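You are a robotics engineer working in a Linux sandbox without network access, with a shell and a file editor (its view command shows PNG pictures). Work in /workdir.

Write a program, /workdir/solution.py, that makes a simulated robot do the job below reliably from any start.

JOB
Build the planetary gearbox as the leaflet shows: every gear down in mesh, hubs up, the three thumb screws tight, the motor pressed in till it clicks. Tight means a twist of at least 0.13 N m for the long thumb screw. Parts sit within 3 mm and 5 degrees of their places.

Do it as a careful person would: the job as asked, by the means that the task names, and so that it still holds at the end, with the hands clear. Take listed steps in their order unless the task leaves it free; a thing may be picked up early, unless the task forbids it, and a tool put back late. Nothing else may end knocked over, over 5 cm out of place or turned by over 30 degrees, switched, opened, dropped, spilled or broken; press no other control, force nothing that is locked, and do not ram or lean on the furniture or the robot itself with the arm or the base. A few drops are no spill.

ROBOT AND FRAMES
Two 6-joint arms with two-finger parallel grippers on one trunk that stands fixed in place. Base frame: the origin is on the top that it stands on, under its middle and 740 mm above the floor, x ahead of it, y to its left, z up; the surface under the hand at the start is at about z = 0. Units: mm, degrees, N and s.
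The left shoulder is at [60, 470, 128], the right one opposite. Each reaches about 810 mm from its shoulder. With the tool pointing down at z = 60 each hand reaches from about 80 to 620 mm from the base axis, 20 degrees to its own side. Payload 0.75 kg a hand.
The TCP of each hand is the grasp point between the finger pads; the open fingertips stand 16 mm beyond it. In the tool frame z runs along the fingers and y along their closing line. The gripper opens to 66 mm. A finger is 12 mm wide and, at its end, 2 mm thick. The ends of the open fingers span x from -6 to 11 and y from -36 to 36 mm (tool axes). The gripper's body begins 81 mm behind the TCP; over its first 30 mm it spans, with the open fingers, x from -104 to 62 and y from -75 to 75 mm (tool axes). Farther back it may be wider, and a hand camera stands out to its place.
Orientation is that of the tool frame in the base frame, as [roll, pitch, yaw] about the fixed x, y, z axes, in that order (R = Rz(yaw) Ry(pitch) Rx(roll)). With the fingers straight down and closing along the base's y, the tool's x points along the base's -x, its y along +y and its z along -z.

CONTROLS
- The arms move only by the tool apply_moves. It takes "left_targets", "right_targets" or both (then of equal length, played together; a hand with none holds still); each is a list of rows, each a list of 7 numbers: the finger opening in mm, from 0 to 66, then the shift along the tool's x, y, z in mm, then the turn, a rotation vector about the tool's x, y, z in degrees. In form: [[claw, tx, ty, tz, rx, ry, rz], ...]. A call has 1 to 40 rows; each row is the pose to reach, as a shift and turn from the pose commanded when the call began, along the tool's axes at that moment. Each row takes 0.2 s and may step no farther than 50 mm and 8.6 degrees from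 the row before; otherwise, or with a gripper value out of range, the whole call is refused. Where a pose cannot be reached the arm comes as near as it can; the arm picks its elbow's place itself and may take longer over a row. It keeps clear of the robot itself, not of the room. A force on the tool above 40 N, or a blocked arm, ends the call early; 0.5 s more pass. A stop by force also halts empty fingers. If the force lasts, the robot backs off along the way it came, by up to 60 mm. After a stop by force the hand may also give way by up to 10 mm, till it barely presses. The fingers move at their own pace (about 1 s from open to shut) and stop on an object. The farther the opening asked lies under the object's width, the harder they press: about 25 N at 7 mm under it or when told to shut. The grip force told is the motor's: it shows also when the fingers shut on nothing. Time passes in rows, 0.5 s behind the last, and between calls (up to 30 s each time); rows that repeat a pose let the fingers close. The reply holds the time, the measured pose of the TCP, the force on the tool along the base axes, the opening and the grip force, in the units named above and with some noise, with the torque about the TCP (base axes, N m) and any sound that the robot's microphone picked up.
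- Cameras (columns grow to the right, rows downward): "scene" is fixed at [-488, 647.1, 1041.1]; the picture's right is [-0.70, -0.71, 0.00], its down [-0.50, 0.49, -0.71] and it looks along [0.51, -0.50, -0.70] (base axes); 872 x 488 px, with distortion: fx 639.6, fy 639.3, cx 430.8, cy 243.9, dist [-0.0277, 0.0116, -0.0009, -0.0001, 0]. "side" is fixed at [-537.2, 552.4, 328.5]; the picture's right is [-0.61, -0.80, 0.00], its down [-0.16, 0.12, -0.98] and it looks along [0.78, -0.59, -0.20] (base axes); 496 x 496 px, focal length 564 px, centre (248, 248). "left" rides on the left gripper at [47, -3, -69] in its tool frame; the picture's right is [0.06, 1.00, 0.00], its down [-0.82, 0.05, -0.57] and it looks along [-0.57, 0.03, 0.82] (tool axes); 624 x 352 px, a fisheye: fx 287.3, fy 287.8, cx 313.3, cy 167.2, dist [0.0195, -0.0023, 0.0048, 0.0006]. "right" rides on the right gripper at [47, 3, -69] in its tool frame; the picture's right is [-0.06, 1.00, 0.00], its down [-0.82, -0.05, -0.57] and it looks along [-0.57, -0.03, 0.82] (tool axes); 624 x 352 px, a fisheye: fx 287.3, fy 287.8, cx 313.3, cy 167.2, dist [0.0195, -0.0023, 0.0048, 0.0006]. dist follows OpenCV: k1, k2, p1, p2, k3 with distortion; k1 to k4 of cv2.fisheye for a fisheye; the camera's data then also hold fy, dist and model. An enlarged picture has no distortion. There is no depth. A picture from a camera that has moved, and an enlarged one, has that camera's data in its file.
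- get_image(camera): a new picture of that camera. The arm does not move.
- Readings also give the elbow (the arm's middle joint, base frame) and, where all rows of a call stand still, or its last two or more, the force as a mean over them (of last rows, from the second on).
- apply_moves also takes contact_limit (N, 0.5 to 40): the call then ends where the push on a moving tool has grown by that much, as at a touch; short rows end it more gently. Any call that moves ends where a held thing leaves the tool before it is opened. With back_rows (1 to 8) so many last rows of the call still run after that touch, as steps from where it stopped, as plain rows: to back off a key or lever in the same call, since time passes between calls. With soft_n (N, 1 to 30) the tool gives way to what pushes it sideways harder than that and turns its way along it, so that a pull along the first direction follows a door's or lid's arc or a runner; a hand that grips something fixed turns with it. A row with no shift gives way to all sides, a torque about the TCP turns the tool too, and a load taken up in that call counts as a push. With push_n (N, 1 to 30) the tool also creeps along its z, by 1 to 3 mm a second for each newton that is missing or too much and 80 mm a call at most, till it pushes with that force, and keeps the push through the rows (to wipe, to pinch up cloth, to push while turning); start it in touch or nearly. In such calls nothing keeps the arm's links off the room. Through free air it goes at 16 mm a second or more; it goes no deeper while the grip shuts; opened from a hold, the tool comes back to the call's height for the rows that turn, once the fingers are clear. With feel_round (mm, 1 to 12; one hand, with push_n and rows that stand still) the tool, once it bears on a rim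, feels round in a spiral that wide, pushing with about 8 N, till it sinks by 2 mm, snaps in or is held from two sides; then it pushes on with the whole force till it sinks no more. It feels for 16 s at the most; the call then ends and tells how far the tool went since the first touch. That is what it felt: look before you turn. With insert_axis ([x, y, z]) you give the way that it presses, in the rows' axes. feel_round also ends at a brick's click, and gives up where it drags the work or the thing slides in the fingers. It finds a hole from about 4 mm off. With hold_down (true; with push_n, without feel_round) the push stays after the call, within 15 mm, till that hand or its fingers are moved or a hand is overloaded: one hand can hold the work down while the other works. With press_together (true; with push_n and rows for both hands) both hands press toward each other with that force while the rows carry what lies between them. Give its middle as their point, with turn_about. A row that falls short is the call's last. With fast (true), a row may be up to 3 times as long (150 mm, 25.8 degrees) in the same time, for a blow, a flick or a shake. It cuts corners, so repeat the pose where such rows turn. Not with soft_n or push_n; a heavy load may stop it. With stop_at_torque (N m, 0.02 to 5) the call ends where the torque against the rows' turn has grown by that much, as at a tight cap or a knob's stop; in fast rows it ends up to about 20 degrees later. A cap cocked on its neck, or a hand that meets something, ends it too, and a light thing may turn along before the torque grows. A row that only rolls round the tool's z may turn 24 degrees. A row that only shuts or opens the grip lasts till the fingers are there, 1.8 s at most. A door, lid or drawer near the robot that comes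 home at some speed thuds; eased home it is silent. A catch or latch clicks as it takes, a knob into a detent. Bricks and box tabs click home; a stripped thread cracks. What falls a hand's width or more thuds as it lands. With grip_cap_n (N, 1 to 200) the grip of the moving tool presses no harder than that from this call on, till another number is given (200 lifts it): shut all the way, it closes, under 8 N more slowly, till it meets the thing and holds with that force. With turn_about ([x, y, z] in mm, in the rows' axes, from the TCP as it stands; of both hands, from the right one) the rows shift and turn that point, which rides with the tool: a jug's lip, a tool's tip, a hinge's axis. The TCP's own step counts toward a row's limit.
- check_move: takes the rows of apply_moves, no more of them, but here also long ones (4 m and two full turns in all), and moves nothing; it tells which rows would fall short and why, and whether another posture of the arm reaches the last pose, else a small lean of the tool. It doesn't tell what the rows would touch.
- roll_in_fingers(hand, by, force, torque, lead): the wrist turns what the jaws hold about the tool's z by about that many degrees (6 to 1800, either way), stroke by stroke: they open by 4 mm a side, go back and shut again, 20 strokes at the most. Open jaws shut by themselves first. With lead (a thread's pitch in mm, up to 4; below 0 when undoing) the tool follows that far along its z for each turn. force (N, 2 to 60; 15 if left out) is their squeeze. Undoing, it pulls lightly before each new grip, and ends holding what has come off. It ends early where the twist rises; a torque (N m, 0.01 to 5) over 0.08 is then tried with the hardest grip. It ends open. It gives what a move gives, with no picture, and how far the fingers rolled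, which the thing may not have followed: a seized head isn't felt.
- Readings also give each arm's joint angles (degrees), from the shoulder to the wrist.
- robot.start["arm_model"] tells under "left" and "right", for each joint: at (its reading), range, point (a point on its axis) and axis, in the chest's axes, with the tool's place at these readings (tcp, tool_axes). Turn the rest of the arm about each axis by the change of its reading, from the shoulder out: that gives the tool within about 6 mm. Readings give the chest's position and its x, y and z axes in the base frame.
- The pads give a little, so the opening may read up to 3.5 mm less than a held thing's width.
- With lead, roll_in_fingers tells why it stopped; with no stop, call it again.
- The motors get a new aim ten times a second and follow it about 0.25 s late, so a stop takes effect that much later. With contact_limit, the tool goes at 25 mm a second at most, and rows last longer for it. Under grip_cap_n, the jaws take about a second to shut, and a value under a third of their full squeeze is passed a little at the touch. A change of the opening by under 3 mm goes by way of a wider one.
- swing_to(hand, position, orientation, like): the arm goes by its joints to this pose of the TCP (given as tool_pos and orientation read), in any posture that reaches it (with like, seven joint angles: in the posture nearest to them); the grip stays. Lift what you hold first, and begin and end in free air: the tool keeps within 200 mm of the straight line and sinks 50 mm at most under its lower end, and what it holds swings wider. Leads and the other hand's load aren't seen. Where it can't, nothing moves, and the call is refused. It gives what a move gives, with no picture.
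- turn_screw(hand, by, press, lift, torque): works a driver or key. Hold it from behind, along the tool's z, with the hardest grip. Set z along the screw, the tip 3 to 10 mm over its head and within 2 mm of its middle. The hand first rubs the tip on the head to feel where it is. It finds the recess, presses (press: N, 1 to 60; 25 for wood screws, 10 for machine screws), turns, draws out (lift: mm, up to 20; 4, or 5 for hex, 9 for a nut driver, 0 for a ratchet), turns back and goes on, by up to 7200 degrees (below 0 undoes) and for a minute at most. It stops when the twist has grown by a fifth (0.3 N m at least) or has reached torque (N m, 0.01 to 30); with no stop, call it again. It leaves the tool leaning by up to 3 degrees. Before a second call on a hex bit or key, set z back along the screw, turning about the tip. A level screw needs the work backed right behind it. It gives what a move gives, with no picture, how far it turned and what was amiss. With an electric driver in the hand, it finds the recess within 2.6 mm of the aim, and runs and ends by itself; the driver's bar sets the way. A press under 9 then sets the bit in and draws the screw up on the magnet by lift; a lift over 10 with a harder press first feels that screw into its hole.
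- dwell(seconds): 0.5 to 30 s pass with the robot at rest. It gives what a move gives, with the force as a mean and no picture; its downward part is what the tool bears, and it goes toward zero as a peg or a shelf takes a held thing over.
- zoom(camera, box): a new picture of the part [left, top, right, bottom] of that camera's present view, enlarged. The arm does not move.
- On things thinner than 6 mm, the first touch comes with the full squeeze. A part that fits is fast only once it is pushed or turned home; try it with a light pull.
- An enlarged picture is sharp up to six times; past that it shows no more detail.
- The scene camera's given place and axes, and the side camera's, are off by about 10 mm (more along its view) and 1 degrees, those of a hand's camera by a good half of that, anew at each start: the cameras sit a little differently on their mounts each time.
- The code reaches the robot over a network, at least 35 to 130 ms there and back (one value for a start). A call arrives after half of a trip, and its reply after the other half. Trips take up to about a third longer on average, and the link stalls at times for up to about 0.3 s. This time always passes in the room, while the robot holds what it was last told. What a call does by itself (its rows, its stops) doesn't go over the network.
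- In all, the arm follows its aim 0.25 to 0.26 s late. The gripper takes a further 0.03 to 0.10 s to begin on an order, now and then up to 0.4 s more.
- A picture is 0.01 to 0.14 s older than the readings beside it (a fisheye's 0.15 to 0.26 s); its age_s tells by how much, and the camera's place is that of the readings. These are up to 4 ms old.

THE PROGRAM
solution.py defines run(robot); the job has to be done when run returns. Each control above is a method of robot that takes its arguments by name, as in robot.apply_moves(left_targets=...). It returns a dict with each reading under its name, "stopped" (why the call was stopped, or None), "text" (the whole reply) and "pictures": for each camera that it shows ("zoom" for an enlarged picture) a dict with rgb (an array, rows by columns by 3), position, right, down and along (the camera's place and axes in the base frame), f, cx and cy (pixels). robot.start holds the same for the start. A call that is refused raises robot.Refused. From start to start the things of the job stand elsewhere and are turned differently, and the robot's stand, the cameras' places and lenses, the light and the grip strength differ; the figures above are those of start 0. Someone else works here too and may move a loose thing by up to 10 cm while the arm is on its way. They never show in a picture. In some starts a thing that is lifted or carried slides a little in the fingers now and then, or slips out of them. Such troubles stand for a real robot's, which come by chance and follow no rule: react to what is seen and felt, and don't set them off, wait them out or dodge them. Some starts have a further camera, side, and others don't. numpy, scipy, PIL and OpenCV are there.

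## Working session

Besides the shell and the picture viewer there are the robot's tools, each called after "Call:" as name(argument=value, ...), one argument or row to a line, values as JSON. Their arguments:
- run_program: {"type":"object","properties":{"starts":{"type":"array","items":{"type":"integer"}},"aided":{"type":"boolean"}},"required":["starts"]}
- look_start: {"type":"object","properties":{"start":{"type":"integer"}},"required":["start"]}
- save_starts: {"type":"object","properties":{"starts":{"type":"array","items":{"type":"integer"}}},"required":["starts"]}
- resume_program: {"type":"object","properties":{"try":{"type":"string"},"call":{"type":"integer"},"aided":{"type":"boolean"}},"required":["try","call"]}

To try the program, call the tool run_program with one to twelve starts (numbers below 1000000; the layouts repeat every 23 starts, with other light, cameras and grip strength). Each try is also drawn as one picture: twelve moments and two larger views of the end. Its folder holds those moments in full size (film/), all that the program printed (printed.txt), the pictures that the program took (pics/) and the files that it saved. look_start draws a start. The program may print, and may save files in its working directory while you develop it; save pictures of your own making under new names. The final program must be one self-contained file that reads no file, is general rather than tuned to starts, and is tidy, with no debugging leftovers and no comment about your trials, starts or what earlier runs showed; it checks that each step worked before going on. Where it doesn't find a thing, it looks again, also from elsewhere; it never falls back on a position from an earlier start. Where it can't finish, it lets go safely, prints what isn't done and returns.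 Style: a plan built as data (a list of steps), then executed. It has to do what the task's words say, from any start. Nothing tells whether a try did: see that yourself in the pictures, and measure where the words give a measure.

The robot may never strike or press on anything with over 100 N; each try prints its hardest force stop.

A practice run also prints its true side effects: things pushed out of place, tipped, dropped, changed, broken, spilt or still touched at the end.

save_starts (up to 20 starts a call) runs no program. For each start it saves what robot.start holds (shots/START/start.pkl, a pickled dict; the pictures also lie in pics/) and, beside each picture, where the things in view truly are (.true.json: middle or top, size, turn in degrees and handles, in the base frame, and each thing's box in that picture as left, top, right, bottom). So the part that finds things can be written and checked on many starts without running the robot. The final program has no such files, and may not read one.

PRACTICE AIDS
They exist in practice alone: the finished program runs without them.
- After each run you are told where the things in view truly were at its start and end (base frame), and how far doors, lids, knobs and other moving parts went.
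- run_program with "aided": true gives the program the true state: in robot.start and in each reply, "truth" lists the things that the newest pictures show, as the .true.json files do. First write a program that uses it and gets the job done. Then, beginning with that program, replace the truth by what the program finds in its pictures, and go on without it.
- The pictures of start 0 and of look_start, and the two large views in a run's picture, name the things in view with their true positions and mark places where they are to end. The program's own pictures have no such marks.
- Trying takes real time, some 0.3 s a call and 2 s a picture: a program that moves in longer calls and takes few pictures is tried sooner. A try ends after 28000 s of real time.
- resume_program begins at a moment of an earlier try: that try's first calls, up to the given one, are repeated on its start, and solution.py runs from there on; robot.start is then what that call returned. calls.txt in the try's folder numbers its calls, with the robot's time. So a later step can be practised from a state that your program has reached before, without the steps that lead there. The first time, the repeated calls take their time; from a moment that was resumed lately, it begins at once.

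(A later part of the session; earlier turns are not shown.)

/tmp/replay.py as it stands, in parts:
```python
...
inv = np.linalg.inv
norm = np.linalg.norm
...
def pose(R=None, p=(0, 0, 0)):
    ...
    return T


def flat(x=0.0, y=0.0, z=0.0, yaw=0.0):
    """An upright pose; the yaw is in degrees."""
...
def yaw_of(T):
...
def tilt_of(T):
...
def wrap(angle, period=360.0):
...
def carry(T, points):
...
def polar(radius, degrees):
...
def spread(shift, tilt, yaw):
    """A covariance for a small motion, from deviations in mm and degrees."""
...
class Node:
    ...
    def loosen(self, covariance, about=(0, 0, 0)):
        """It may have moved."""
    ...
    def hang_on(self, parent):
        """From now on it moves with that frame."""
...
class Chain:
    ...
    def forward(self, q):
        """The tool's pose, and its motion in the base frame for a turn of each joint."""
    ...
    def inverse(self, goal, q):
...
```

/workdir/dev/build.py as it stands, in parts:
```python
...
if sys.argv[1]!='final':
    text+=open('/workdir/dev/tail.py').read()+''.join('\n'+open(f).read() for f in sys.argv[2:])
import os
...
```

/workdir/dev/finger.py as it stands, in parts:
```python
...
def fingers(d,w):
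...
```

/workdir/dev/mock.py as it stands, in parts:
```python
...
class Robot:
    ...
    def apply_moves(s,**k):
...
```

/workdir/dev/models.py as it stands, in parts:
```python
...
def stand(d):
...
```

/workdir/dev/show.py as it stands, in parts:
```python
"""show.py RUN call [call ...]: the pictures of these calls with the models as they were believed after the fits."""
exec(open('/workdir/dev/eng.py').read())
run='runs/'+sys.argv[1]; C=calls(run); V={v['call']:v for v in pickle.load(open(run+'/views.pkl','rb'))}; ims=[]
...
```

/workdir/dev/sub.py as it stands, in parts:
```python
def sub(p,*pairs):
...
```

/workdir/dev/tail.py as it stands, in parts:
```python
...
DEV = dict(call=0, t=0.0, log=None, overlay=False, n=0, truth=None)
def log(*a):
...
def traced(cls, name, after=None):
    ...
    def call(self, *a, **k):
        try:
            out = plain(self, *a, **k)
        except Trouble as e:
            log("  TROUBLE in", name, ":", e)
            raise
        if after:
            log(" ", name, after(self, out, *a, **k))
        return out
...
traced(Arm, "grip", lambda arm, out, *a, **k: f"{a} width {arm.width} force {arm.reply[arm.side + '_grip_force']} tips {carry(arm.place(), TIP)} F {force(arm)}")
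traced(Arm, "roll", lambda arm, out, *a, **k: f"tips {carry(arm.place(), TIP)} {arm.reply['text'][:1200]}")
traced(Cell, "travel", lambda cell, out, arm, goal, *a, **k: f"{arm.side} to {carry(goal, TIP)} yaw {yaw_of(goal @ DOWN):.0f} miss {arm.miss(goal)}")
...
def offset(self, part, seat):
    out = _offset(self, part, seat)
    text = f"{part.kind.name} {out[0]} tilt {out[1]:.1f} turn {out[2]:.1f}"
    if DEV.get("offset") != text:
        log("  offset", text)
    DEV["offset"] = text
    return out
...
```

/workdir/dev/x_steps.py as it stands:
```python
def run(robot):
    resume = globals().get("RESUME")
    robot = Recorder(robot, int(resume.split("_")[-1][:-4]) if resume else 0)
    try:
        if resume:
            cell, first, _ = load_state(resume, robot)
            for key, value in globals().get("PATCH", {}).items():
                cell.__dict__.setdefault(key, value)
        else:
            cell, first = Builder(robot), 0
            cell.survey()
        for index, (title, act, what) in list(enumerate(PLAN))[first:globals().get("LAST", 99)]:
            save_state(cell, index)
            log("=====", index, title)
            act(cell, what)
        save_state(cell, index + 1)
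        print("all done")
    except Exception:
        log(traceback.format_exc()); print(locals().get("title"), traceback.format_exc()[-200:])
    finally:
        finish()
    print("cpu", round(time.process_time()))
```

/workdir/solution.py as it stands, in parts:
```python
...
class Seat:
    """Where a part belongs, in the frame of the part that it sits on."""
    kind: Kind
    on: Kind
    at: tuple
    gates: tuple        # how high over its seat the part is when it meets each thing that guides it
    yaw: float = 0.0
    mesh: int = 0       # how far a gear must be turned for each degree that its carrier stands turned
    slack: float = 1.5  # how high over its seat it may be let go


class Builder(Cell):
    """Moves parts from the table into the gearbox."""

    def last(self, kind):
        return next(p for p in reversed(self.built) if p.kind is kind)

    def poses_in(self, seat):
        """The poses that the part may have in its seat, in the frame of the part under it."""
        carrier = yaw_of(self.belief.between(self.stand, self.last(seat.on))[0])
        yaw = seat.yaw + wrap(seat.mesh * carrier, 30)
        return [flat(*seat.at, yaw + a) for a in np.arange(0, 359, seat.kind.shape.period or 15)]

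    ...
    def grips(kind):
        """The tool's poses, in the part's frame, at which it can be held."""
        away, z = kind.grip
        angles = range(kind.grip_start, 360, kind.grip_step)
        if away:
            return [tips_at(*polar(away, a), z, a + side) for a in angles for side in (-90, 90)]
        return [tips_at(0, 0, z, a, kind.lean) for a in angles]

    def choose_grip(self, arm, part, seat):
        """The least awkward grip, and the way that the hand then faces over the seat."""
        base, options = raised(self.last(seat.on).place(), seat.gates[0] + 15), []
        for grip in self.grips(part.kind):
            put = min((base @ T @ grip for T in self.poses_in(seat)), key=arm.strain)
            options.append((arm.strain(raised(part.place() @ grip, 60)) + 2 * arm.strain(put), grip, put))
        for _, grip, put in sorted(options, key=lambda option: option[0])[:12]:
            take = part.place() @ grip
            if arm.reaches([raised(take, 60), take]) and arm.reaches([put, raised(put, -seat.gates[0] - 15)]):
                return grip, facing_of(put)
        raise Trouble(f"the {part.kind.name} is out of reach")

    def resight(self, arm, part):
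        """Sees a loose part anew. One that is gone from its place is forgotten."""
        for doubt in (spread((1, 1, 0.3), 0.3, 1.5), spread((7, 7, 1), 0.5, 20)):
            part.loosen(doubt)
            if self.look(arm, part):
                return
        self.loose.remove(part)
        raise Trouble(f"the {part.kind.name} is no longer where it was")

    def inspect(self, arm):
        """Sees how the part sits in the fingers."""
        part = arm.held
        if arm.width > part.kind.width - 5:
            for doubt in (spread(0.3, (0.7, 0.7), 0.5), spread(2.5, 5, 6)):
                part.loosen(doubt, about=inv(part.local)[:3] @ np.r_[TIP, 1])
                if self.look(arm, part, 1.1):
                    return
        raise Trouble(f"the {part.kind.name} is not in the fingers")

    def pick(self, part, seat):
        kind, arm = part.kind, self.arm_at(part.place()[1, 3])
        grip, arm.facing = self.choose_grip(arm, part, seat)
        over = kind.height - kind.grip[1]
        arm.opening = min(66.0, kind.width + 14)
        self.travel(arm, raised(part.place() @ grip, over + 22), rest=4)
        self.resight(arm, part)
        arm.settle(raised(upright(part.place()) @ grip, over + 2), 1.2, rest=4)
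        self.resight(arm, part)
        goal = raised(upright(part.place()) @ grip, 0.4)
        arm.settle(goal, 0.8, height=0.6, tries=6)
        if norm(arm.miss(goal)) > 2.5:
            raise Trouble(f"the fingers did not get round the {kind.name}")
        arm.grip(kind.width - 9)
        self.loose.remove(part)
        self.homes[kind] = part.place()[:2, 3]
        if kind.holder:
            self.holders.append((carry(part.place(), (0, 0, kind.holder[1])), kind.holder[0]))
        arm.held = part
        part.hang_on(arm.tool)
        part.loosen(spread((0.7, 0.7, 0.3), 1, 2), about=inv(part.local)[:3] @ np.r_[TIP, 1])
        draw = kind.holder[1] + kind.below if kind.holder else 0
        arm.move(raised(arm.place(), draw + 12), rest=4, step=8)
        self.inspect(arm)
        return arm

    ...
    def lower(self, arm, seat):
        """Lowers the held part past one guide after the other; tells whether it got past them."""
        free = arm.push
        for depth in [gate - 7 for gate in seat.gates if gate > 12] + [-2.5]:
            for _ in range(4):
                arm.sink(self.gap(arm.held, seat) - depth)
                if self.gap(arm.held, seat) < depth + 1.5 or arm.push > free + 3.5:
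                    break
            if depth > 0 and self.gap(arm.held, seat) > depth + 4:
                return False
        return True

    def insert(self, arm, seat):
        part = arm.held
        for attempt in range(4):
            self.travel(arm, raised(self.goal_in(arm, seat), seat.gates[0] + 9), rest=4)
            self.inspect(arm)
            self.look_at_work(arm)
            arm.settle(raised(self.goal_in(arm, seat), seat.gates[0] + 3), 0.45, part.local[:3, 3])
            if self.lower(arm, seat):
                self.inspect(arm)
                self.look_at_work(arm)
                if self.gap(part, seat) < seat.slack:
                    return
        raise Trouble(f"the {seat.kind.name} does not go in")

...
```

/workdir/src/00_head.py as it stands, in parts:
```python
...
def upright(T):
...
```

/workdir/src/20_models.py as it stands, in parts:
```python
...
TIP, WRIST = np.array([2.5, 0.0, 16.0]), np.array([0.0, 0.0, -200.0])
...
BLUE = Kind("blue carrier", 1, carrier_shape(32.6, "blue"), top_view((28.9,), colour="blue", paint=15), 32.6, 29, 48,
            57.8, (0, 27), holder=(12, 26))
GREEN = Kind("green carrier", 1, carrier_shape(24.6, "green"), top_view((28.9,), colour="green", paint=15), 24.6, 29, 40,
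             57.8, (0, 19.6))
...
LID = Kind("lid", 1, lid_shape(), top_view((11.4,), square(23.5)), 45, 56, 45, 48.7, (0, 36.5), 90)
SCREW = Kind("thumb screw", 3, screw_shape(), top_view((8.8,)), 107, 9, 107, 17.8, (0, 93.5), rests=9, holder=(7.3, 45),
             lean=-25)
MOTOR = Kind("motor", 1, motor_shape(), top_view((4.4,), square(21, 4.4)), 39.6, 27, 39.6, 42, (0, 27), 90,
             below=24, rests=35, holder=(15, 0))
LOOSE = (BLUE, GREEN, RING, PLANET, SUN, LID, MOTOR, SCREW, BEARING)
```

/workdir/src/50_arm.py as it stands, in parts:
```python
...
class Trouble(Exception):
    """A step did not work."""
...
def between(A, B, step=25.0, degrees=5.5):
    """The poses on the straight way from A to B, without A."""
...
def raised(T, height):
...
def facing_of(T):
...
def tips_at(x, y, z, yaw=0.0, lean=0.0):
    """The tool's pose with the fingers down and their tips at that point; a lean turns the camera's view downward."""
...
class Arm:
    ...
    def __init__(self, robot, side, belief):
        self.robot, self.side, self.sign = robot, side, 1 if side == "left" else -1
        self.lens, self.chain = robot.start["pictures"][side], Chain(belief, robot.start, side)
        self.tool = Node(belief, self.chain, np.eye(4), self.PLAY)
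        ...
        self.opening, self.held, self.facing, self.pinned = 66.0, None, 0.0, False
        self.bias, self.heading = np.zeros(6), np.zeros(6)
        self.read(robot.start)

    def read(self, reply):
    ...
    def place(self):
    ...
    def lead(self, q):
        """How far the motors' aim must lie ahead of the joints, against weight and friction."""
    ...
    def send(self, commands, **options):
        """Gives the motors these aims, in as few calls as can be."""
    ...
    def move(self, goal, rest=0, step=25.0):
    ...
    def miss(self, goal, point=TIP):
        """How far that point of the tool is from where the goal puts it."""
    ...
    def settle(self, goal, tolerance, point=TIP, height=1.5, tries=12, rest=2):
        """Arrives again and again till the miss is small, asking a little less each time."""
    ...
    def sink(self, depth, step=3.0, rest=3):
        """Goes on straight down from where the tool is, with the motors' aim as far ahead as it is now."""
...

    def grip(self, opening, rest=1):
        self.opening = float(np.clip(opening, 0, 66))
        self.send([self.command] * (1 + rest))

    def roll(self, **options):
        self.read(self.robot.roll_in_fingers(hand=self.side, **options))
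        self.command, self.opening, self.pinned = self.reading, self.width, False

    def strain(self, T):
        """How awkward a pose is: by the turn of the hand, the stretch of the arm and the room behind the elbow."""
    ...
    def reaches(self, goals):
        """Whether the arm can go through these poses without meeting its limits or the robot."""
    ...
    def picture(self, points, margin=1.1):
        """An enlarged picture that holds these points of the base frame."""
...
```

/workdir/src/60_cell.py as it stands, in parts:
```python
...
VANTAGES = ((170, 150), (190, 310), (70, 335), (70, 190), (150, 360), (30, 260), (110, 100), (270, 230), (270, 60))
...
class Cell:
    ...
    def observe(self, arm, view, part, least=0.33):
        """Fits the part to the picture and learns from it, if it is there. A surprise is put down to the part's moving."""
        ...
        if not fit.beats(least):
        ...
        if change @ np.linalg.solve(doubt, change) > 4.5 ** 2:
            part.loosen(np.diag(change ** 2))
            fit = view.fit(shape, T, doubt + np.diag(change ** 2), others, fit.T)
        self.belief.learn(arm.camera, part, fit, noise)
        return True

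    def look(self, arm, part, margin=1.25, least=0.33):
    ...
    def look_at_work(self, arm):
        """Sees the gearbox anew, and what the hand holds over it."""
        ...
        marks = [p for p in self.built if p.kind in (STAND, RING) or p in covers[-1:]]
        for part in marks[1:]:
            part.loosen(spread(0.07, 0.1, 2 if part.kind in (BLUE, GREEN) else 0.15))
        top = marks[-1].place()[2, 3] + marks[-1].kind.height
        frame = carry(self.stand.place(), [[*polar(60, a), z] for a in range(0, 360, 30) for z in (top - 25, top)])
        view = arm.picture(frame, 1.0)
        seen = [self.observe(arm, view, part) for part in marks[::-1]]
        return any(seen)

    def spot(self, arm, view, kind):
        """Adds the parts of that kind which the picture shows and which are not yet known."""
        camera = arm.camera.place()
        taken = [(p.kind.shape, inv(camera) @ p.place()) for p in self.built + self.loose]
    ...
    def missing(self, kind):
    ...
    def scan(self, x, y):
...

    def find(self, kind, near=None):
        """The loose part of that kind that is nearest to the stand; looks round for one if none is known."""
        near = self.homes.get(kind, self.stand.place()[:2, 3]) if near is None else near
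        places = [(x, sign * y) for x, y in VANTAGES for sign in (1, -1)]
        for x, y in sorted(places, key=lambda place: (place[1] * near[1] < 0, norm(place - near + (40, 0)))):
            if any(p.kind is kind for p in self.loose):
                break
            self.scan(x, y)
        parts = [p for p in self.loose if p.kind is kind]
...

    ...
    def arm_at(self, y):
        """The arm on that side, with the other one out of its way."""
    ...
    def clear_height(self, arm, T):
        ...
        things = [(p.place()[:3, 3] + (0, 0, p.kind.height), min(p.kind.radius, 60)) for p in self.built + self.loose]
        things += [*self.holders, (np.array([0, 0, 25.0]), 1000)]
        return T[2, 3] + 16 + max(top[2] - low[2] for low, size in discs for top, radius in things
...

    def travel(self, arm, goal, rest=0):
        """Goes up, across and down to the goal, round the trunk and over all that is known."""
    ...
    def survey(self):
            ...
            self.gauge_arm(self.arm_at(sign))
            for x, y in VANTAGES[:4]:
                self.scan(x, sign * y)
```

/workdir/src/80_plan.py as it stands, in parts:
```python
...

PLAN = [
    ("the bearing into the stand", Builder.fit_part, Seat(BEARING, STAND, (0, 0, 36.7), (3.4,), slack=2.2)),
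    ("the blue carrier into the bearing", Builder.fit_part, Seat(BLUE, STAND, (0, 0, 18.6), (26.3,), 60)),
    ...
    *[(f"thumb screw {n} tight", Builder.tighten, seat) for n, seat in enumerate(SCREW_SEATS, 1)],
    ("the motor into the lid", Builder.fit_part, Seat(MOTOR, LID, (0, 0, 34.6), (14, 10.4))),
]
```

```bash
cd /workdir; grep -v "fit ring\|fit stand\|fit thumb" runs/020_start1/log.txt | cut -c1-330 | head -120
```

```text
[501 0s] ===== 16 thumb screw 1 tight
[502 886s]   travel right to [207.71  -2.2  152.46] yaw 30 miss [ 0.59 -1.8  -2.11]
[503 886s]       fit lid: 0.67 n694 paint 1.0 d [-0.22 -0.37 -0.27] [-0.01  0.01 -0.03] chi 1.0 f387 0.1s
[504 886s]   offset thumb screw [ 0.3  -0.34 -0.68] tilt 0.1 turn 0.0
[504 886s]      head in tool [ 0.76  2.04 28.78]
[505 889s]   arrive   miss [1.55 0.31 1.04] turn [ 0.03 -0.17 -0.05] F [0.3  0.38 2.02]
[506 891s]   arrive   miss [0.2  0.32 0.87] turn [ 0.06 -0.04 -0.14] F [0.1  0.59 1.96]
[507 893s]   arrive   miss [ 1.04 -0.39  0.24] turn [ 0.03 -0.17  0.05] F [0.16 0.42 2.05]
[508 895s]   arrive   miss [ 0.38 -0.03  0.77] turn [-0.07  0.01  0.06] F [0.35 0.45 2.15]
[509 895s]   offset thumb screw [ 0.21 -0.33 -0.66] tilt 0.1 turn 0.0
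[509 895s]      head in tool [0.83 0.24 9.35]
[510 898s]   spin -205 q [  72.81   28.17   66.77   -2.32   85.46 -159.23] axis [209.32  -1.33 127.06] F [-0.7, -3.6, -1.0] T [0.14, -0.04, 0.0] w 24.8 g 0.0 []
[511 898s]   offset thumb screw [ 0.38 -0.24 -0.4 ] tilt 0.2 turn 0.0
[511 898s]      head in tool [-1.01 -0.4   5.63]
[514 905s]   spin 320 q [ 72.91  28.06  67.13  -2.34  85.07 159.85] axis [208.6   -1.2  126.07] F [-0.1, 0.9, 4.5] T [0.07, -0.05, 0.05] w 16.9 g 10.8 []
[515 905s]   offset thumb screw [ 0.43 -0.05 -1.19] tilt 0.1 turn 0.0
[515 905s]      head in tool [-0.95 -0.02  5.37]
[517 910s]   spin -320 q [  72.92   28.08   67.19   -2.41   85.15 -159.51] axis [208.6   -1.75 125.67] F [0.0, 1.4, 1.0] T [-0.06, 0.05, -0.01] w 24.9 g 0.0 []
[518 910s]   offset thumb screw [ 0.67 -0.16 -1.23] tilt 0.2 turn 0.0
[518 910s]      head in tool [-0.31  0.05  5.03]
[521 916s]   spin 320 q [ 72.91  28.2   67.12  -2.39  85.34 159.55] axis [208.46  -2.19 124.96] F [0.8, 1.3, 5.8] T [-0.11, 0.05, 0.04] w 16.6 g 10.1 []
[522 916s]   offset thumb screw [ 0.34  0.01 -2.29] tilt 0.2 turn 0.0
[522 916s]      head in tool [ 0.12 -0.06  5.  ]
[524 921s]   spin -320 q [  72.92   28.22   67.15   -2.31   85.33 -159.62] axis [208.05  -2.11 124.68] F [0.6, -0.2, 0.1] T [-0.09, -0.02, -0.04] w 24.8 g 0.0 []
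[525 921s]   offset thumb screw [ 0.58 -0.12 -2.12] tilt 0.2 turn 0.0
[525 921s]      head in tool [ 0.2  -0.06  4.74]
[528 928s]   spin 320 q [ 72.86  28.29  67.22  -2.3   85.18 159.49] axis [208.62  -2.06 123.67] F [-1.2, -2.0, 2.5] T [0.07, -0.05, 0.02] w 16.9 g 11.1 []
[529 928s]   offset thumb screw [ 0.3   0.07 -3.09] tilt 0.2 turn 0.0
[529 928s]      head in tool [ 0.08 -0.05  4.71]
[531 933s]   spin -320 q [  72.85   28.31   67.36   -2.24   85.2  -159.79] axis [208.19  -2.61 122.78] F [1.7, 1.1, 0.8] T [-0.15, 0.09, -0.02] w 25.1 g 0.1 []
[532 933s]   offset thumb screw [ 0.51 -0.09 -3.11] tilt 0.2 turn 0.0
[532 933s]      head in tool [ 0.49 -0.55  4.16]
[535 940s]   spin 320 q [ 72.83  28.38  67.32  -2.28  85.21 159.36] axis [208.59  -2.59 122.37] F [-1.2, -1.3, 3.2] T [0.0, 0.08, 0.01] w 16.6 g 11.1 []
[536 940s]   offset thumb screw [ 0.39 -0.07 -3.85] tilt 0.1 turn 0.0
[536 940s]      head in tool [ 0.33 -0.06  4.2 ]
[538 945s]   spin -320 q [  72.85   28.39   67.49   -2.28   84.89 -159.88] axis [208.51  -2.05 121.38] F [-1.4, -3.5, -1.5] T [0.16, -0.02, 0.04] w 24.8 g 0.0 []
[539 945s]   offset thumb screw [ 0.55 -0.15 -3.87] tilt 0.2 turn 0.0
[539 945s]      head in tool [-0.13 -0.38  3.37]
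[542 950s]    * apply_moves {'stopped': 'stopped in row 10 (right hand): the torque grew by the amount asked; the commanded pose is now the measured one', 'stopped in row 10 (right hand)': 'the torque grew by the amount asked; the commanded pose is now the measured one'}
[542 950s]   spin 320 q [72.9  28.44 67.4  -2.46 84.97 45.21] axis [208.96  -1.95 121.45] F [-1.5, -3.6, -0.4] T [0.24, -0.02, -0.05] w 16.8 g 11.3 ['stopped in row 10 (right hand): the torque grew by the amount asked; the commanded pose is now the measured one']
[543 950s]   offset thumb screw [-0.12 -0.65 -4.61] tilt 0.3 turn 0.0
[543 950s]      head in tool [ 0.02 -0.2   3.73]
[545 954s]   spin -105 q [ 72.88  28.47  67.37  -2.51  85.11 -60.24] axis [209.    -2.35 121.36] F [-1.2, -2.9, -3.0] T [0.16, -0.11, 0.03] w 24.8 g 0.0 []
[546 954s]       fit lid: 0.63 n351 paint 1.0 d [ 0.74 -0.63  0.09] [-0.15  0.07 -0.3 ] chi 1.9 f607 0.0s
[547 954s]   offset thumb screw [-0.48 -0.26 -4.45] tilt 0.2 turn 0.0
[547 954s]      head in tool [-0.85  0.12  3.9 ]
[548 957s]   arrive   miss [-0.18  1.32  8.24] turn [ 1.24 -0.44  0.47] F [0.08 0.79 1.92]
[549 959s]   arrive   miss [ 0.31 -0.94 -0.04] turn [-0.05 -0.    0.03] F [0.09 1.01 2.23]
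[550 961s]   arrive   miss [-0.99  0.1  -0.11] turn [0.16 0.06 0.02] F [0.19 0.21 1.87]
[551 963s]   arrive   miss [ 0.04 -0.14  0.39] turn [ 0.08 -0.01  0.02] F [0.49 1.22 1.76]
[552 964s]   spin 10 q [ 72.97  27.85  67.16  -2.62  85.18 -50.48] axis [208.69  -1.38 127.71] F [1.1, -1.3, 1.0] T [-0.06, 0.07, 0.0] w 24.8 g 0.0 ['left_mean force: [0.21, 0.03, 0.03]', 'right_mean force: [-0.46, -0.77, 1.16]']
[555 968s]   spin 8 q [ 72.99  27.81  67.28  -2.52  85.07 -43.46] axis [208.23  -1.32 127.44] F [0.5, 2.0, 10.3] T [-0.23, 0.15, 0.1] w 16.3 g 23.0 ['left_mean force: [0.1, -0.16, 0.0]', 'right_mean force: [0.78, 2.05, 10.33]']
[556 969s]   spin 8 q [ 73.02  27.86  67.21  -2.54  85.02 -35.63] axis [208.29  -0.85 127.46] F [-0.4, -1.7, 4.9] T [-0.05, 0.07, 0.2] w 16.3 g 23.5 ['left_mean force: [-0.13, -0.27, -0.25]', 'right_mean force: [0.7, 1.27, 5.0]']
[557 971s]   spin 8 q [ 73.    27.85  67.24  -2.54  85.   -27.34] axis [208.41  -0.98 127.36] F [-0.2, -2.8, 3.2] T [0.15, -0.07, 0.15] w 16.6 g 23.1 ['left_mean force: [0.02, -0.4, 0.12]', 'right_mean force: [-0.54, -3.05, 1.87]']
[558 972s]   spin 8 q [ 72.96  27.88  67.22  -2.5   85.03 -18.98] axis [208.6   -1.1  127.17] F [0.1, -1.7, 3.6] T [-0.05, 0.01, 0.1] w 16.3 g 23.5 ['left_mean force: [0.27, 0.12, -0.07]', 'right_mean force: [-0.41, -3.69, 1.72]']
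[559 974s]   spin 8 q [ 72.99  27.88  67.25  -2.57  84.91 -11.23] axis [208.74  -0.8  127.07] F [1.1, 2.0, 6.9] T [-0.19, 0.19, 0.11] w 16.3 g 22.9 ['left_mean force: [-0.08, 0.04, 0.28]', 'right_mean force: [0.94, 1.57, 5.86]']
[560 975s]   spin 8 q [72.95 27.98 67.1  -2.53 85.09 -3.78] axis [208.92  -0.93 126.97] F [-1.1, -2.3, 3.1] T [0.03, 0.03, 0.18] w 16.3 g 23.7 ['left_mean force: [-0.33, 0.28, 0.01]', 'right_mean force: [-0.49, -3.64, 2.47]']
[561 976s]   spin 8 q [72.94 27.94 67.19 -2.51 85.02  4.72] axis [208.92  -1.03 126.87] F [-2.4, -4.0, 1.4] T [0.16, -0.08, 0.16] w 16.6 g 22.6 ['left_mean force: [-0.25, 0.07, -0.24]', 'right_mean force: [-0.53, -3.86, 1.69]']
[562 978s]   spin 8 q [72.94 27.91 67.28 -2.55 84.92 13.04] axis [209.03  -1.13 126.67] F [0.1, 1.0, 6.8] T [-0.1, 0.16, 0.06] w 16.3 g 23.2 ['left_mean force: [-0.2, -0.14, 0.12]', 'right_mean force: [0.83, 1.68, 5.85]']
[563 979s]   spin 8 q [72.94 27.87 67.34 -2.53 84.91 20.44] axis [208.92  -1.33 126.67] F [-1.4, -5.5, 1.3] T [0.14, -0.06, 0.18] w 16.3 g 23.0 ['left_mean force: [0.2, -0.24, 0.18]', 'right_mean force: [-1.19, -4.81, 1.15]']
[564 980s]   spin 8 q [72.92 27.89 67.33 -2.54 84.94 28.32] axis [209.13  -1.44 126.56] F [2.2, 2.0, 6.0] T [-0.12, 0.05, 0.21] w 16.3 g 23.3 ['left_mean force: [0.0, 0.21, 0.0]', 'right_mean force: [0.46, -1.74, 3.39]']
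[565 982s]   spin 8 q [72.95 27.91 67.31 -2.65 84.91 36.57] axis [209.36  -1.34 126.45] F [-1.4, -3.1, 3.8] T [0.04, -0.05, 0.13] w 16.6 g 22.7 ['left_mean force: [0.27, -0.02, 0.18]', 'right_mean force: [0.58, -0.37, 4.09]']
[566 983s]   spin 8 q [72.9  27.98 67.21 -2.53 85.12 45.1 ] axis [209.21  -1.68 126.36] F [-2.2, -5.8, 0.6] T [0.16, -0.09, 0.09] w 16.5 g 22.7 ['left_mean force: [-0.4, 0.0, -0.13]', 'right_mean force: [-0.94, -4.8, 0.13]']
[567 984s]   spin 8 q [72.87 28.01 67.19 -2.5  85.15 52.48] axis [209.3   -1.78 126.26] F [1.4, -2.6, 4.3] T [-0.01, 0.09, 0.17] w 16.3 g 23.2 ['left_mean force: [0.09, 0.29, -0.01]', 'right_mean force: [0.33, -1.58, 3.32]']
[568 986s]   spin 8 q [72.92 28.   67.21 -2.68 85.11 60.44] axis [209.55  -1.8  126.25] F [-0.3, -1.5, 3.8] T [-0.01, 0.06, 0.18] w 16.6 g 24.0 ['left_mean force: [0.12, 0.08, 0.34]', 'right_mean force: [0.22, -1.58, 2.91]']
[569 986s]   offset thumb screw [-0.41 -0.34 -4.62] tilt 0.5 turn 0.0
[569 986s]      head in tool [ 0.42 -0.11  8.79]
[570 988s]   grip (24.8,) width 24.6 force 0.0 tips [206.93  -2.23 125.36] F [-1.13 -3.73  0.46]
[571 989s]   spin -5 q [72.91 28.09 67.26 -2.5  85.05 56.92] axis [208.94  -1.54 125.18] F [-0.8, -2.9, 0.4] T [0.03, -0.05, 0.01] w 24.6 g 0.0 ['left_mean force: [-0.1, 0.15, -0.25]', 'right_mean force: [-0.54, -2.56, 0.02]']
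[572 991s]   travel right to [207.34  -2.87 153.32] yaw 18 miss [-0.9   0.23  0.3 ]
[573 991s]       fit lid: 0.73 n693 paint 1.0 d [ 0.09 -0.16 -0.14] [-0.06 -0.03 -0.26] chi 0.9 f383 0.1s
[574 991s]   offset thumb screw [-0.25 -0.1  -4.56] tilt 0.2 turn 0.0
[574 991s]      head in tool [-0.07  0.03 36.14]
[575 992s]   spin 4 q [72.72 27.46 62.64 -1.9  90.06 59.69] axis [208.24  -1.98 154.72] F [0.7, 1.6, -2.2] T [0.07, -0.13, 0.02] w 24.6 g 0.0 []
```

```bash
cd /workdir; cp -r src /tmp/src_bak_1555; cat > src/70_build.py <<'EOF'

# ---------------------------------------------------------------- picking up and putting in

@dataclass
class Seat:
    """Where a part belongs, in the frame of the part that it sits on."""
    kind: Kind
    on: Kind
    at: tuple
    gates: tuple        # how high over its seat the part is when it meets each thing that guides it
    yaw: float = 0.0
    mesh: int = 0       # how far a gear must be turned for each degree that its carrier stands turned
    slack: float = 1.5  # how high over its seat it may be let go


AIMS = ((0, 0, 0), (0, 0, 0), (0.7, 0, 5), (-0.35, 0.6, -5), (-0.35, -0.6, 10), (0, 0, -10))
TIGHT, RUN_DOWN = 0.13, -4.1


class Builder(Cell):
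    """Moves parts from the table into the gearbox."""

    # seats

    def last(self, kind):
        return next(p for p in reversed(self.built) if p.kind is kind)

    def part_in(self, seat):
        spot = carry(self.last(seat.on).place(), seat.at)
        return min((p for p in self.built if p.kind is seat.kind), key=lambda p: norm(p.place()[:3, 3] - spot))

    def poses_in(self, seat):
        """The poses that the part may have in its seat, in the frame of the part under it."""
        carrier = yaw_of(self.belief.between(self.stand, self.last(seat.on))[0])
        yaw = seat.yaw + wrap(seat.mesh * carrier, 30)
        return [flat(*seat.at, yaw + a) for a in np.arange(0, 359, seat.kind.shape.period or 15)]

    def offset(self, part, seat):
        """How the part stands off its seat: the shift, and the tilt."""
        T = self.belief.between(self.last(seat.on), part)[0]
        return T[:3, 3] - seat.at, tilt_of(T)

    def gap(self, part, seat):
        return self.offset(part, seat)[0][2]

    # picking up

    @staticmethod
    def grips(kind):
        """The tool's poses, in the part's frame, at which it can be held."""
        away, z = kind.grip
        angles = range(kind.grip_start, 360, kind.grip_step)
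        if away:
            return [tips_at(*polar(away, a), z, a + side) for a in angles for side in (-90, 90)]
        return [tips_at(0, 0, z, a, kind.lean) for a in angles]

    def crowding(self, part, T):
        """How far the open fingers, at that pose, would reach into the other loose parts."""
        tips = carry(T, [TIP + (0, side * (part.kind.width / 2 + 10), 0) for side in (-1, 1)])
        others = [p for p in self.loose if p is not part and p.place()[2, 3] + p.kind.height > tips[0, 2] - 2]
        return sum(max(0.0, p.kind.radius + 8 - norm(tip[:2] - p.place()[:2, 3])) for p in others for tip in tips)

    def choose_grip(self, arm, part, seat):
        """The least awkward grip, and the way that the hand then faces over the seat."""
        base, options = raised(self.last(seat.on).place(), seat.gates[0] + 15), []
        for grip in self.grips(part.kind):
            take = upright(part.place()) @ grip
            put = min((base @ T @ grip for T in self.poses_in(seat)), key=arm.strain)
            cost = arm.strain(raised(take, 60)) + 2 * arm.strain(put) + (12 * self.crowding(part, take)) ** 2
            options.append((cost, grip, take, put))
        for _, grip, take, put in sorted(options, key=lambda option: option[0])[:12]:
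            if arm.reaches([raised(take, 60), take]) and arm.reaches([put, raised(put, -seat.gates[0] - 15)]):
                return grip, facing_of(put)
        raise Trouble(f"the {part.kind.name} is out of reach")

    def resight(self, arm, part):
        """Sees a loose part anew. One that is gone from its place is forgotten."""
        for doubt in (spread((1, 1, 0.3), 0.3, 1.5), spread((7, 7, 1), 0.5, 20)):
            part.loosen(doubt)
            if self.look(arm, part):
                return
        self.loose.remove(part)
        raise Trouble(f"the {part.kind.name} is no longer where it was")

    def pick(self, part, seat):
        kind, arm = part.kind, self.arm_at(part.place()[1, 3])
        self.homes[kind] = upright(part.place())
        grip, arm.facing = self.choose_grip(arm, part, seat)
        over = kind.height - kind.grip[1]
        arm.opening = min(66.0, kind.width + 14)
        self.travel(arm, raised(upright(part.place()) @ grip, over + 22), rest=4)
        self.resight(arm, part)
        arm.settle(raised(upright(part.place()) @ grip, over + 2), 1.2, rest=4)
        self.resight(arm, part)
        self.homes[kind] = upright(part.place())
        goal = raised(self.homes[kind] @ grip, 0.4)
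        arm.settle(goal, 0.8, height=0.6, tries=6)
        if norm(arm.miss(goal)) > 2.5:
            raise Trouble(f"the fingers did not get round the {kind.name}")
        arm.grip(kind.width - 12, grip_cap_n=200)
        self.loose.remove(part)
        if kind.holder:
            self.holders.append((carry(part.place(), (0, 0, kind.holder[1])), kind.holder[0]))
        arm.held = part
        part.hang_on(arm.tool)
        part.loosen(spread((0.7, 0.7, 0.3), 1, 2), about=inv(part.local)[:3] @ np.r_[TIP, 1])
        draw = kind.holder[1] + kind.below if kind.holder else 0
        arm.move(raised(arm.place(), draw + 12), rest=4, step=8)
        self.inspect(arm)
        return arm

    def inspect(self, arm):
        """Sees how the part sits in the fingers."""
        part = arm.held
        if arm.holds():
            for doubt in (spread(0.3, 0.7, 0.5), spread(2.5, 5, 6), spread(4, 10, 10)):
                part.loosen(doubt, about=inv(part.local)[:3] @ np.r_[TIP, 1])
                if self.look(arm, part, 1.1):
                    return
        raise Trouble(f"the {part.kind.name} is not to be seen in the fingers")

    # putting in

    def goal_in(self, arm, seat, aim=(0, 0, 0)):
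        """The tool's pose at which the held part sits in its seat, or is shifted and turned a little from there."""
        base, aside = self.last(seat.on).place(), flat(*aim[:2], 0, aim[2] if seat.mesh else 0)
        return min((base @ T @ aside @ inv(arm.held.local) for T in self.poses_in(seat)),
                   key=lambda T: abs(wrap(facing_of(T) - arm.facing)))

    def lower(self, arm, seat):
        """Lowers the held part past one guide after the other; tells whether it got past them."""
        free = arm.push
        for depth in [gate - 7 for gate in seat.gates if gate > 12] + [-2.5]:
            for _ in range(4):
                arm.sink(self.gap(arm.held, seat) - depth)
                if self.gap(arm.held, seat) < depth + (3 if depth > 0 else 1.5) or arm.push > free + 3.5:
                    break
            if depth > 0 and self.gap(arm.held, seat) > depth + 4:
                return False
        return True

    def insert(self, arm, seat):
        part = arm.held
        for aim in AIMS:
            self.travel(arm, raised(self.goal_in(arm, seat), seat.gates[0] + 9), rest=4)
            self.inspect(arm)
            self.look_at_work(arm)
            arm.settle(raised(self.goal_in(arm, seat, aim), seat.gates[0] + 3), 0.45, part.local[:3, 3])
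            if self.lower(arm, seat):
                self.inspect(arm)
                self.look_at_work(arm)
                if self.gap(part, seat) < seat.slack:
                    return
        raise Trouble(f"the {seat.kind.name} does not go in")

    def let_go(self, arm, parent):
        part, arm.held = arm.held, None
        part.hang_on(parent)
        (self.built if parent else self.loose).append(part)
        part.loosen(spread(0.7, 1, 3 if part.kind.shape.period < 100 else 1.5))
        arm.grip(part.kind.width + 6)
        arm.move(raised(arm.place(), part.kind.height - part.kind.grip[1] + 14), rest=4, step=6)
        return part

    def sits(self, arm, part, seat):
        """Looks whether the part sits in its seat. If not, it counts as loose again, or as not yet found."""
        seen = False
        for doubt in (spread(0.1, 0.1, 0.1), spread(2.5, 4, 10), spread(5, 8, 30)):
            part.loosen(doubt)
            seen = seen or self.look(arm, part, 1.1 if part.kind.radius > 28 else 1.25)
            if seen:
                break
        shift, tilt = self.offset(part, seat)
        if seen and shift[2] < seat.slack and norm(shift[:2]) < 2.5 and tilt < 4:
            return True
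        self.built.remove(part)
        if seen:
            part.hang_on(None)
            self.loose.append(part)
        return False

    def fit_part(self, seat):
        arm = self.pick(self.find(seat.kind), seat)
        self.insert(arm, seat)
        part = self.let_go(arm, self.last(seat.on))
        seated = self.sits(arm, part, seat)
        self.look_at_work(arm)
        if not seated:
            raise Trouble(f"the {seat.kind.name} does not sit in its place")

    # the thumb screws

    def over_screw(self, arm, screw, depth, facing=None):
        """The tool's pose with its axis on the screw's and the fingertips that far down its head."""
        facing = facing_of(arm.place()) if facing is None else facing
        return tips_at(*carry(screw.place(), (0, 0, SCREW.height - depth)), facing) @ pose(p=(TIP[0] - 0.3, 0, 0))

    def see_screw(self, arm, screw):
        for doubt in (spread((0.4, 0.4, 0.7), 0.2, 20), spread(2.5, 0.5, 20)):
            screw.loosen(doubt)
            if self.look(arm, screw):
                return
        raise Trouble("the thumb screw is not to be seen")

    def straddle(self, arm, screw):
        """Brings the open fingers round the screw's head, as deep as the lid's frame allows."""
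        self.see_screw(arm, screw)
        room = self.belief.between(self.last(LID), screw)[0][2, 3] + SCREW.height - LID.height
        x, y, z = carry(inv(arm.place()) @ screw.place(), (0, 0, SCREW.height))
        if not (-1.2 < x < 2.2 and abs(y) < 1.4 and 4 < TIP[2] - z < room + 1.5):
            arm.settle(self.over_screw(arm, screw, min(7.0, room)), 0.6, height=0.8, tries=8)
            arm.relax()

    def tighten(self, seat):
        """Runs the screw down with a light grip, then turns it with the hardest grip till the twist is reached."""
        screw = self.part_in(seat)
        arm = self.arm_at(screw.place()[1, 3])
        wide = arm.opening = SCREW.width + 5.5
        self.travel(arm, self.over_screw(arm, screw, -15, -30 * arm.sign), rest=4)
        self.look_at_work(arm)
        try:
            for _ in range(10):
                arm.roll_to(-160, wide)
                self.straddle(arm, screw)
                if self.gap(screw, seat) < RUN_DOWN:
                    break
                if arm.roll_to(160, 0, press=1.5, grip_cap_n=12, stop_at_torque=0.08) and self.gap(screw, seat) < RUN_DOWN + 1.3:
                    break
            for _ in range(4):
                arm.roll_to(max(-160, math.degrees(arm.chain.q[5]) - 130), wide)
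                self.straddle(arm, screw)
                start = math.degrees(arm.chain.q[5])
                reached = arm.roll_to(start + 110, 0, step=5, grip_cap_n=200, stop_at_torque=TIGHT + 0.02)
                arm.roll_to(math.degrees(arm.chain.q[5]) + 40, 0, step=4)
                self.see_screw(arm, screw)
                if reached and self.gap(screw, seat) < RUN_DOWN + 0.4:
                    return
            raise Trouble("the thumb screw does not get tight")
        finally:
            arm.grip(wide)
            arm.send([raised(arm.command, 25)])
            arm.roll_to(0, wide)
            arm.pinned = False

    # the motor

    def press_home(self, seat):
        """Presses on the motor with the fingertips till it clicks."""
        motor = self.part_in(seat)
        arm = self.arm_at(motor.place()[1, 3])
        arm.opening = 20.0

        def above(height):
            return raised(upright(motor.place()) @ tips_at(0, 0, MOTOR.height), height)

        for force in (15, 30, 30):
            self.travel(arm, above(20), rest=4)
            self.look_at_work(arm)
            motor.loosen(spread((0.5, 0.5, 2), 1.5, 1))
            self.look(arm, motor)
            self.offset(motor, seat)
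            arm.settle(above(2), 1.0)
            arm.press(force)
            arm.send([raised(arm.command, 20)])
        self.travel(arm, above(20), rest=4)
        self.look_at_work(arm)
        motor.loosen(spread((0.5, 0.5, 2), 1.5, 1))
        self.look(arm, motor)
        self.offset(motor, seat)

    # troubles

    def put_back(self, arm):
        """Sets the held part down where it was taken from."""
        part, kind = arm.held, arm.held.kind
        goal = min((self.homes[kind] @ flat(yaw=a) @ inv(part.local) for a in np.arange(0, 359, kind.shape.period or 15)),
                   key=arm.strain)
        draw = kind.holder[1] + kind.below if kind.holder else 0
        self.travel(arm, raised(goal, draw + 12), rest=4)
        arm.settle(raised(goal, draw + 4), 0.8, part.local[:3, 3])
        free = arm.push
        for _ in range(4):
            arm.sink(arm.miss(goal)[2] + 2)
            if arm.push > free + 3.5 or arm.miss(goal)[2] < -1:
                break
        self.let_go(arm, None)

    def recover(self, seat):
        """Empties the hands after a trouble. Tells whether the part has slipped out of them into its seat."""
        for arm in self.arms.values():
            if arm.held and arm.holds():
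                self.put_back(arm)
            elif arm.held:
                base = self.last(seat.on)
                over_seat = norm(self.offset(arm.held, seat)[0][:2]) < 25
                part = self.let_go(arm, base)
                self.homes[part.kind] = flat(*part.place()[:2, 3], self.homes[part.kind][2, 3])
                if not over_seat:
                    self.built.remove(part)
                    continue
                part.local = min(self.poses_in(seat), key=lambda T: abs(wrap(yaw_of(T) - yaw_of(part.local))))
                return self.sits(arm, part, seat)
        return False

    def carry_out(self, act, seat, tries=5):
        for left in reversed(range(tries)):
            try:
                return act(self, seat)
            except Trouble:
                if self.recover(seat):
                    return None
                if not left:
                    raise
EOF
cat > /tmp/e6.py <<'EOF'
import sys; sys.path.insert(0,'/workdir/dev')
from sub import sub
sub('src/50_arm.py',
('''    def grip(self, opening, rest=1):
        self.opening = float(np.clip(opening, 0, 66))
        self.send([self.command] * (1 + rest))

    def roll(self, **options):
        self.read(self.robot.roll_in_fingers(hand=self.side, **options))
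        self.command, self.opening, self.pinned = self.reading, self.width, False
''','''    def relax(self):
        """Takes the friction's share out of the motors' aim, so that the hand does not creep on."""
        self.heading = np.zeros(6)
        self.send([self.chain.forward(self.chain.q + self.lead(self.chain.q))[0]])

    def grip(self, opening, rest=1, **options):
        self.opening = float(np.clip(opening, 0, 66))
        self.send([self.command] * (1 + rest), **options)

    def holds(self):
        return self.width > self.opening + 2.5

    def roll_to(self, degrees, opening, press=0.0, step=23.0, **options):
        """Sets the fingers and turns the last joint to that angle, pressing down meanwhile. Tells if a torque ended it."""
        by = degrees - math.degrees(self.chain.q[5])
        count, shift = max(1, math.ceil(abs(by) / step)), press - self.pressing
        rows = [[opening, 0, 0, 0, 0, 0, 0]] * 2 + [[opening, 0, 0, shift, 0, 0, by * k / count] for k in range(count + 1)]
        aims = self.chain.inverse(self.command @ pose(p=(0, 0, shift)), self.chain.q)
        self.read(self.robot.apply_moves(**{self.side + "_targets": rows}, **options))
        self.opening, self.pressing, stopped = opening, press, self.reply["stopped"]
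        if not stopped:
            self.command = self.chain.forward(aims)[0] @ flat(yaw=by)
            return False
        self.command, self.pressing = self.reading, 0.0
        if "torque" not in stopped:
            self.pinned = False
            raise Trouble(f"the {self.side} hand did not get round: {stopped}")
        self.relax()
        return True

    def press(self, force):
        """Pushes along the fingers with that force for a moment, and eases off again."""
        self.read(self.robot.apply_moves(**self.rows([self.command] * 16), push_n=force))
        self.command, self.pinned = self.reading, False
'''),
("self.bias, self.heading = np.zeros(6), np.zeros(6)\n        self.read(robot.start)","self.bias, self.heading, self.pressing = np.zeros(6), np.zeros(6), 0.0\n        self.read(robot.start)"))
sub('src/60_cell.py',
("near = self.homes.get(kind, self.stand.place()[:2, 3]) if near is None else near","near = self.homes.get(kind, self.stand.place())[:2, 3]"),
("def find(self, kind, near=None):","def find(self, kind):"),
("looks round for one if none is known.","looks round if any is not known."),
('''            if any(p.kind is kind for p in self.loose):
                break
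''','''            if self.missing(kind) < 1:
                break
'''),
("(np.array([0, 0, 25.0]), 1000)","(np.array([0, 0, 56.0]), 1000)"),
('''        for part in marks[1:]:
            part.loosen(spread(0.07, 0.1, 2 if part.kind in (BLUE, GREEN) else 0.15))
        top = marks[-1].place()[2, 3] + marks[-1].kind.height
        frame = carry(self.stand.place(), [[*polar(60, a), z] for a in range(0, 360, 30) for z in (top - 25, top)])
        view = arm.picture(frame, 1.0)
        seen = [self.observe(arm, view, part) for part in marks[::-1]]
        return any(seen)
''','''        for part in marks[1:]:
            part.loosen(spread(0.07, 0.1, 2 if part.kind in (BLUE, GREEN) else 0.15))
        top = marks[-1].place()[2, 3] + marks[-1].kind.height
        frame = carry(self.stand.place(), [[*polar(60, a), z] for a in range(0, 360, 30) for z in (top - 25, top)])
        for shift, turned_by, margin in ((0.2, 0.15, 1.0), (4, 3, 1.1), (14, 8, 1.5), (35, 12, 2.5)):
            self.stand.loosen(spread((shift, shift, 0), 0, turned_by))
            view = arm.picture(frame, margin)
            if any([self.observe(arm, view, part, 0.33 if shift < 5 else 0.4) for part in marks[::-1]]):
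                return shift < 5 or self.look_at_work(arm)
        raise Trouble("the gearbox is not to be seen")
'''),
('''            part.loosen(np.diag(change ** 2))
''','''            part.loosen(np.diag(change ** 2))
            if part in self.built:
                self.stand.loosen(spread((norm(change[:2]), norm(change[:2]), 0), 0, math.degrees(change[5])))
'''),
('''            for x, y in VANTAGES[:4]:
                self.scan(x, sign * y)
''','''            for x, y in VANTAGES[:4]:
                self.scan(x, sign * y)
        for kind in LOOSE:
            self.homes[kind] = next((p for p in self.loose if p.kind is kind), self.stand).place()
            self.find(kind)
'''))
sub('src/80_plan.py',('''    ("the motor into the lid", Builder.fit_part, Seat(MOTOR, LID, (0, 0, 34.6), (14, 10.4))),
''','''    ("the motor into the lid", Builder.fit_part, MOTOR_SEAT),
    ("the motor pressed home", Builder.press_home, MOTOR_SEAT),
'''),("\nPLAN = [","MOTOR_SEAT = Seat(MOTOR, LID, (0, 0, 34.6), (14, 10.4), slack=9)\n\nPLAN = ["))
sub('dev/x_steps.py',("            act(cell, what)\n","            if index not in globals().get('SKIP', ()):\n                cell.carry_out(act, what)\n"),
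("cell.__dict__.setdefault(key, value)","cell.__dict__[key] = value\n            for arm in cell.arms.values():\n                arm.__dict__.setdefault('pressing', 0.0)"))
sub('dev/tail.py',('''traced(Arm, "roll", lambda arm, out, *a, **k: f"tips {carry(arm.place(), TIP)} {arm.reply['text'][:1200]}")''',
'''traced(Arm, "roll_to", lambda arm, out, *a, **k: f"{a} {out} q6 {math.degrees(arm.chain.q[5]):.1f} axis {carry(arm.place(), (0, 0, 16))} F {force(arm)} T {arm.reply[arm.side + '_torque'][2]} w {arm.width} g {arm.reply[arm.side + '_grip_force']}")
traced(Arm, "press", lambda arm, out, *a, **k: f"{a} tips {carry(arm.place(), TIP)} F {force(arm)}")
traced(Builder, "see_screw", lambda b, out, arm, screw: f"head in tool {carry(inv(arm.place()) @ screw.place(), (0, 0, 107))} in lid {b.belief.between(b.last(LID), screw)[0][:3, 3]}")
for _name in ("pick", "insert", "tighten", "press_home", "fit_part", "look_at_work", "find"):
    traced(Builder, _name)
traced(Builder, "recover", lambda b, out, seat: out)
traced(Builder, "sits", lambda b, out, *a: out)'''),
('''text = f"{part.kind.name} {out[0]} tilt {out[1]:.1f} turn {out[2]:.1f}"''',
 '''text = f"{part.kind.name} {out[0]} tilt {out[1]:.1f} turn {wrap(yaw_of(self.belief.between(self.last(seat.on), part)[0]) - yaw_of(self.poses_in(seat)[0]), seat.kind.shape.period or 1):.1f}"'''),
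('''            log("  TROUBLE in", name, ":", e)
''','''            if DEV.get("trouble") is not e:
                log("  TROUBLE in", name, ":", e)
            DEV["trouble"] = e
'''))
EOF
python3 /tmp/e6.py; cat dev/mock.py
```

```text
"""Kinematic stand-in, only to catch typos before a real try."""
import pickle,sys,types,numpy as np,os,cv2
from scipy.spatial.transform import Rotation as R
mod=types.ModuleType('sol'); sys.modules['sol']=mod; exec(compile(open('/workdir/solution.py').read(),'/workdir/solution.py','exec'),mod.__dict__)
class Robot:
    class Refused(Exception): pass
    def __init__(s):
        s.start=pickle.load(open('/workdir/shots/0/start.pkl','rb')); s.s={k:v for k,v in s.start.items() if k not in('arm_model',)}; s.s['pictures']={}
        s.M={d:np.linalg.inv(mod.read_pose(s.start,d))@mod.camera_pose(s.start['pictures'][d]) for d in('left','right')}
        s.ch={d:mod.Chain(mod.Belief(),s.start,d) for d in s.M}
    def done(s,side):
        c=s.ch[side]; c.q=c.inverse(mod.read_pose(s.s,side),c.q); s.s[side+'_joint angles']=np.degrees(np.insert(c.q,2,0)); return dict(s.s)
    def apply_moves(s,**k):
        for side in ('left','right'):
            if side+'_targets' in k:
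                rows=np.array(k[side+'_targets']); d=np.diff(np.vstack([np.zeros(7),rows])[:,1:],axis=0)
                assert len(rows)<=40 and np.linalg.norm(d[:,:3],axis=1).max()<50 and np.linalg.norm(d[:,3:],axis=1).max()<8.7
                r=rows[-1]; Q=R.from_euler('xyz',s.s[side+'_orientation'],degrees=True); s.s[side+'_width']=min(66,r[0]+7)
                s.s[side+'_tool_pos']=list(s.s[side+'_tool_pos']+Q.apply(r[1:4])); s.s[side+'_orientation']=list((Q*R.from_rotvec(r[4:],degrees=True)).as_euler('xyz',degrees=True))
                return s.done(side)
    def swing_to(s,hand,position,orientation,like=None,**k):
        s.s[hand+'_tool_pos']=position; s.s[hand+'_orientation']=orientation; s.ch[hand].q=np.radians(like)[[0,1,3,4,5,6]]; return s.done(hand)
    def check_move(s,**k): return {'pictures':{}}
    def zoom(s,camera,box):
        assert box[0]<box[2] and box[1]<box[3]
        C=mod.read_pose(s.s,camera)@s.M[camera]; p=pickle.load(open('/workdir/runs/008_start3/st_L00.pkl','rb'))
        return {'pictures':{'zoom':dict(rgb=p['rgb'],f=p['f'],cx=p['cx'],cy=p['cy'],position=C[:3,3],right=C[:3,0],down=C[:3,1],along=C[:3,2])}}
_l=mod.View.locate
def fake(self,shape,T,c,o=()):
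    return mod.Fit(T,np.eye(6),.9,100)
mod.View.spot=lambda s,cam,o,l,m,t=():[(.9,cam[0,3]+20+25*i,cam[1,3]+l-40,0) for i in range(m)]
mod.Arm.lead=lambda s,q:s.bias
mod.View.locate=fake; mod.View.painted_share=lambda *a:1.
os.makedirs('/tmp/mock',exist_ok=True); os.chdir('/tmp/mock'); mod.run(Robot()); print('ok')
```

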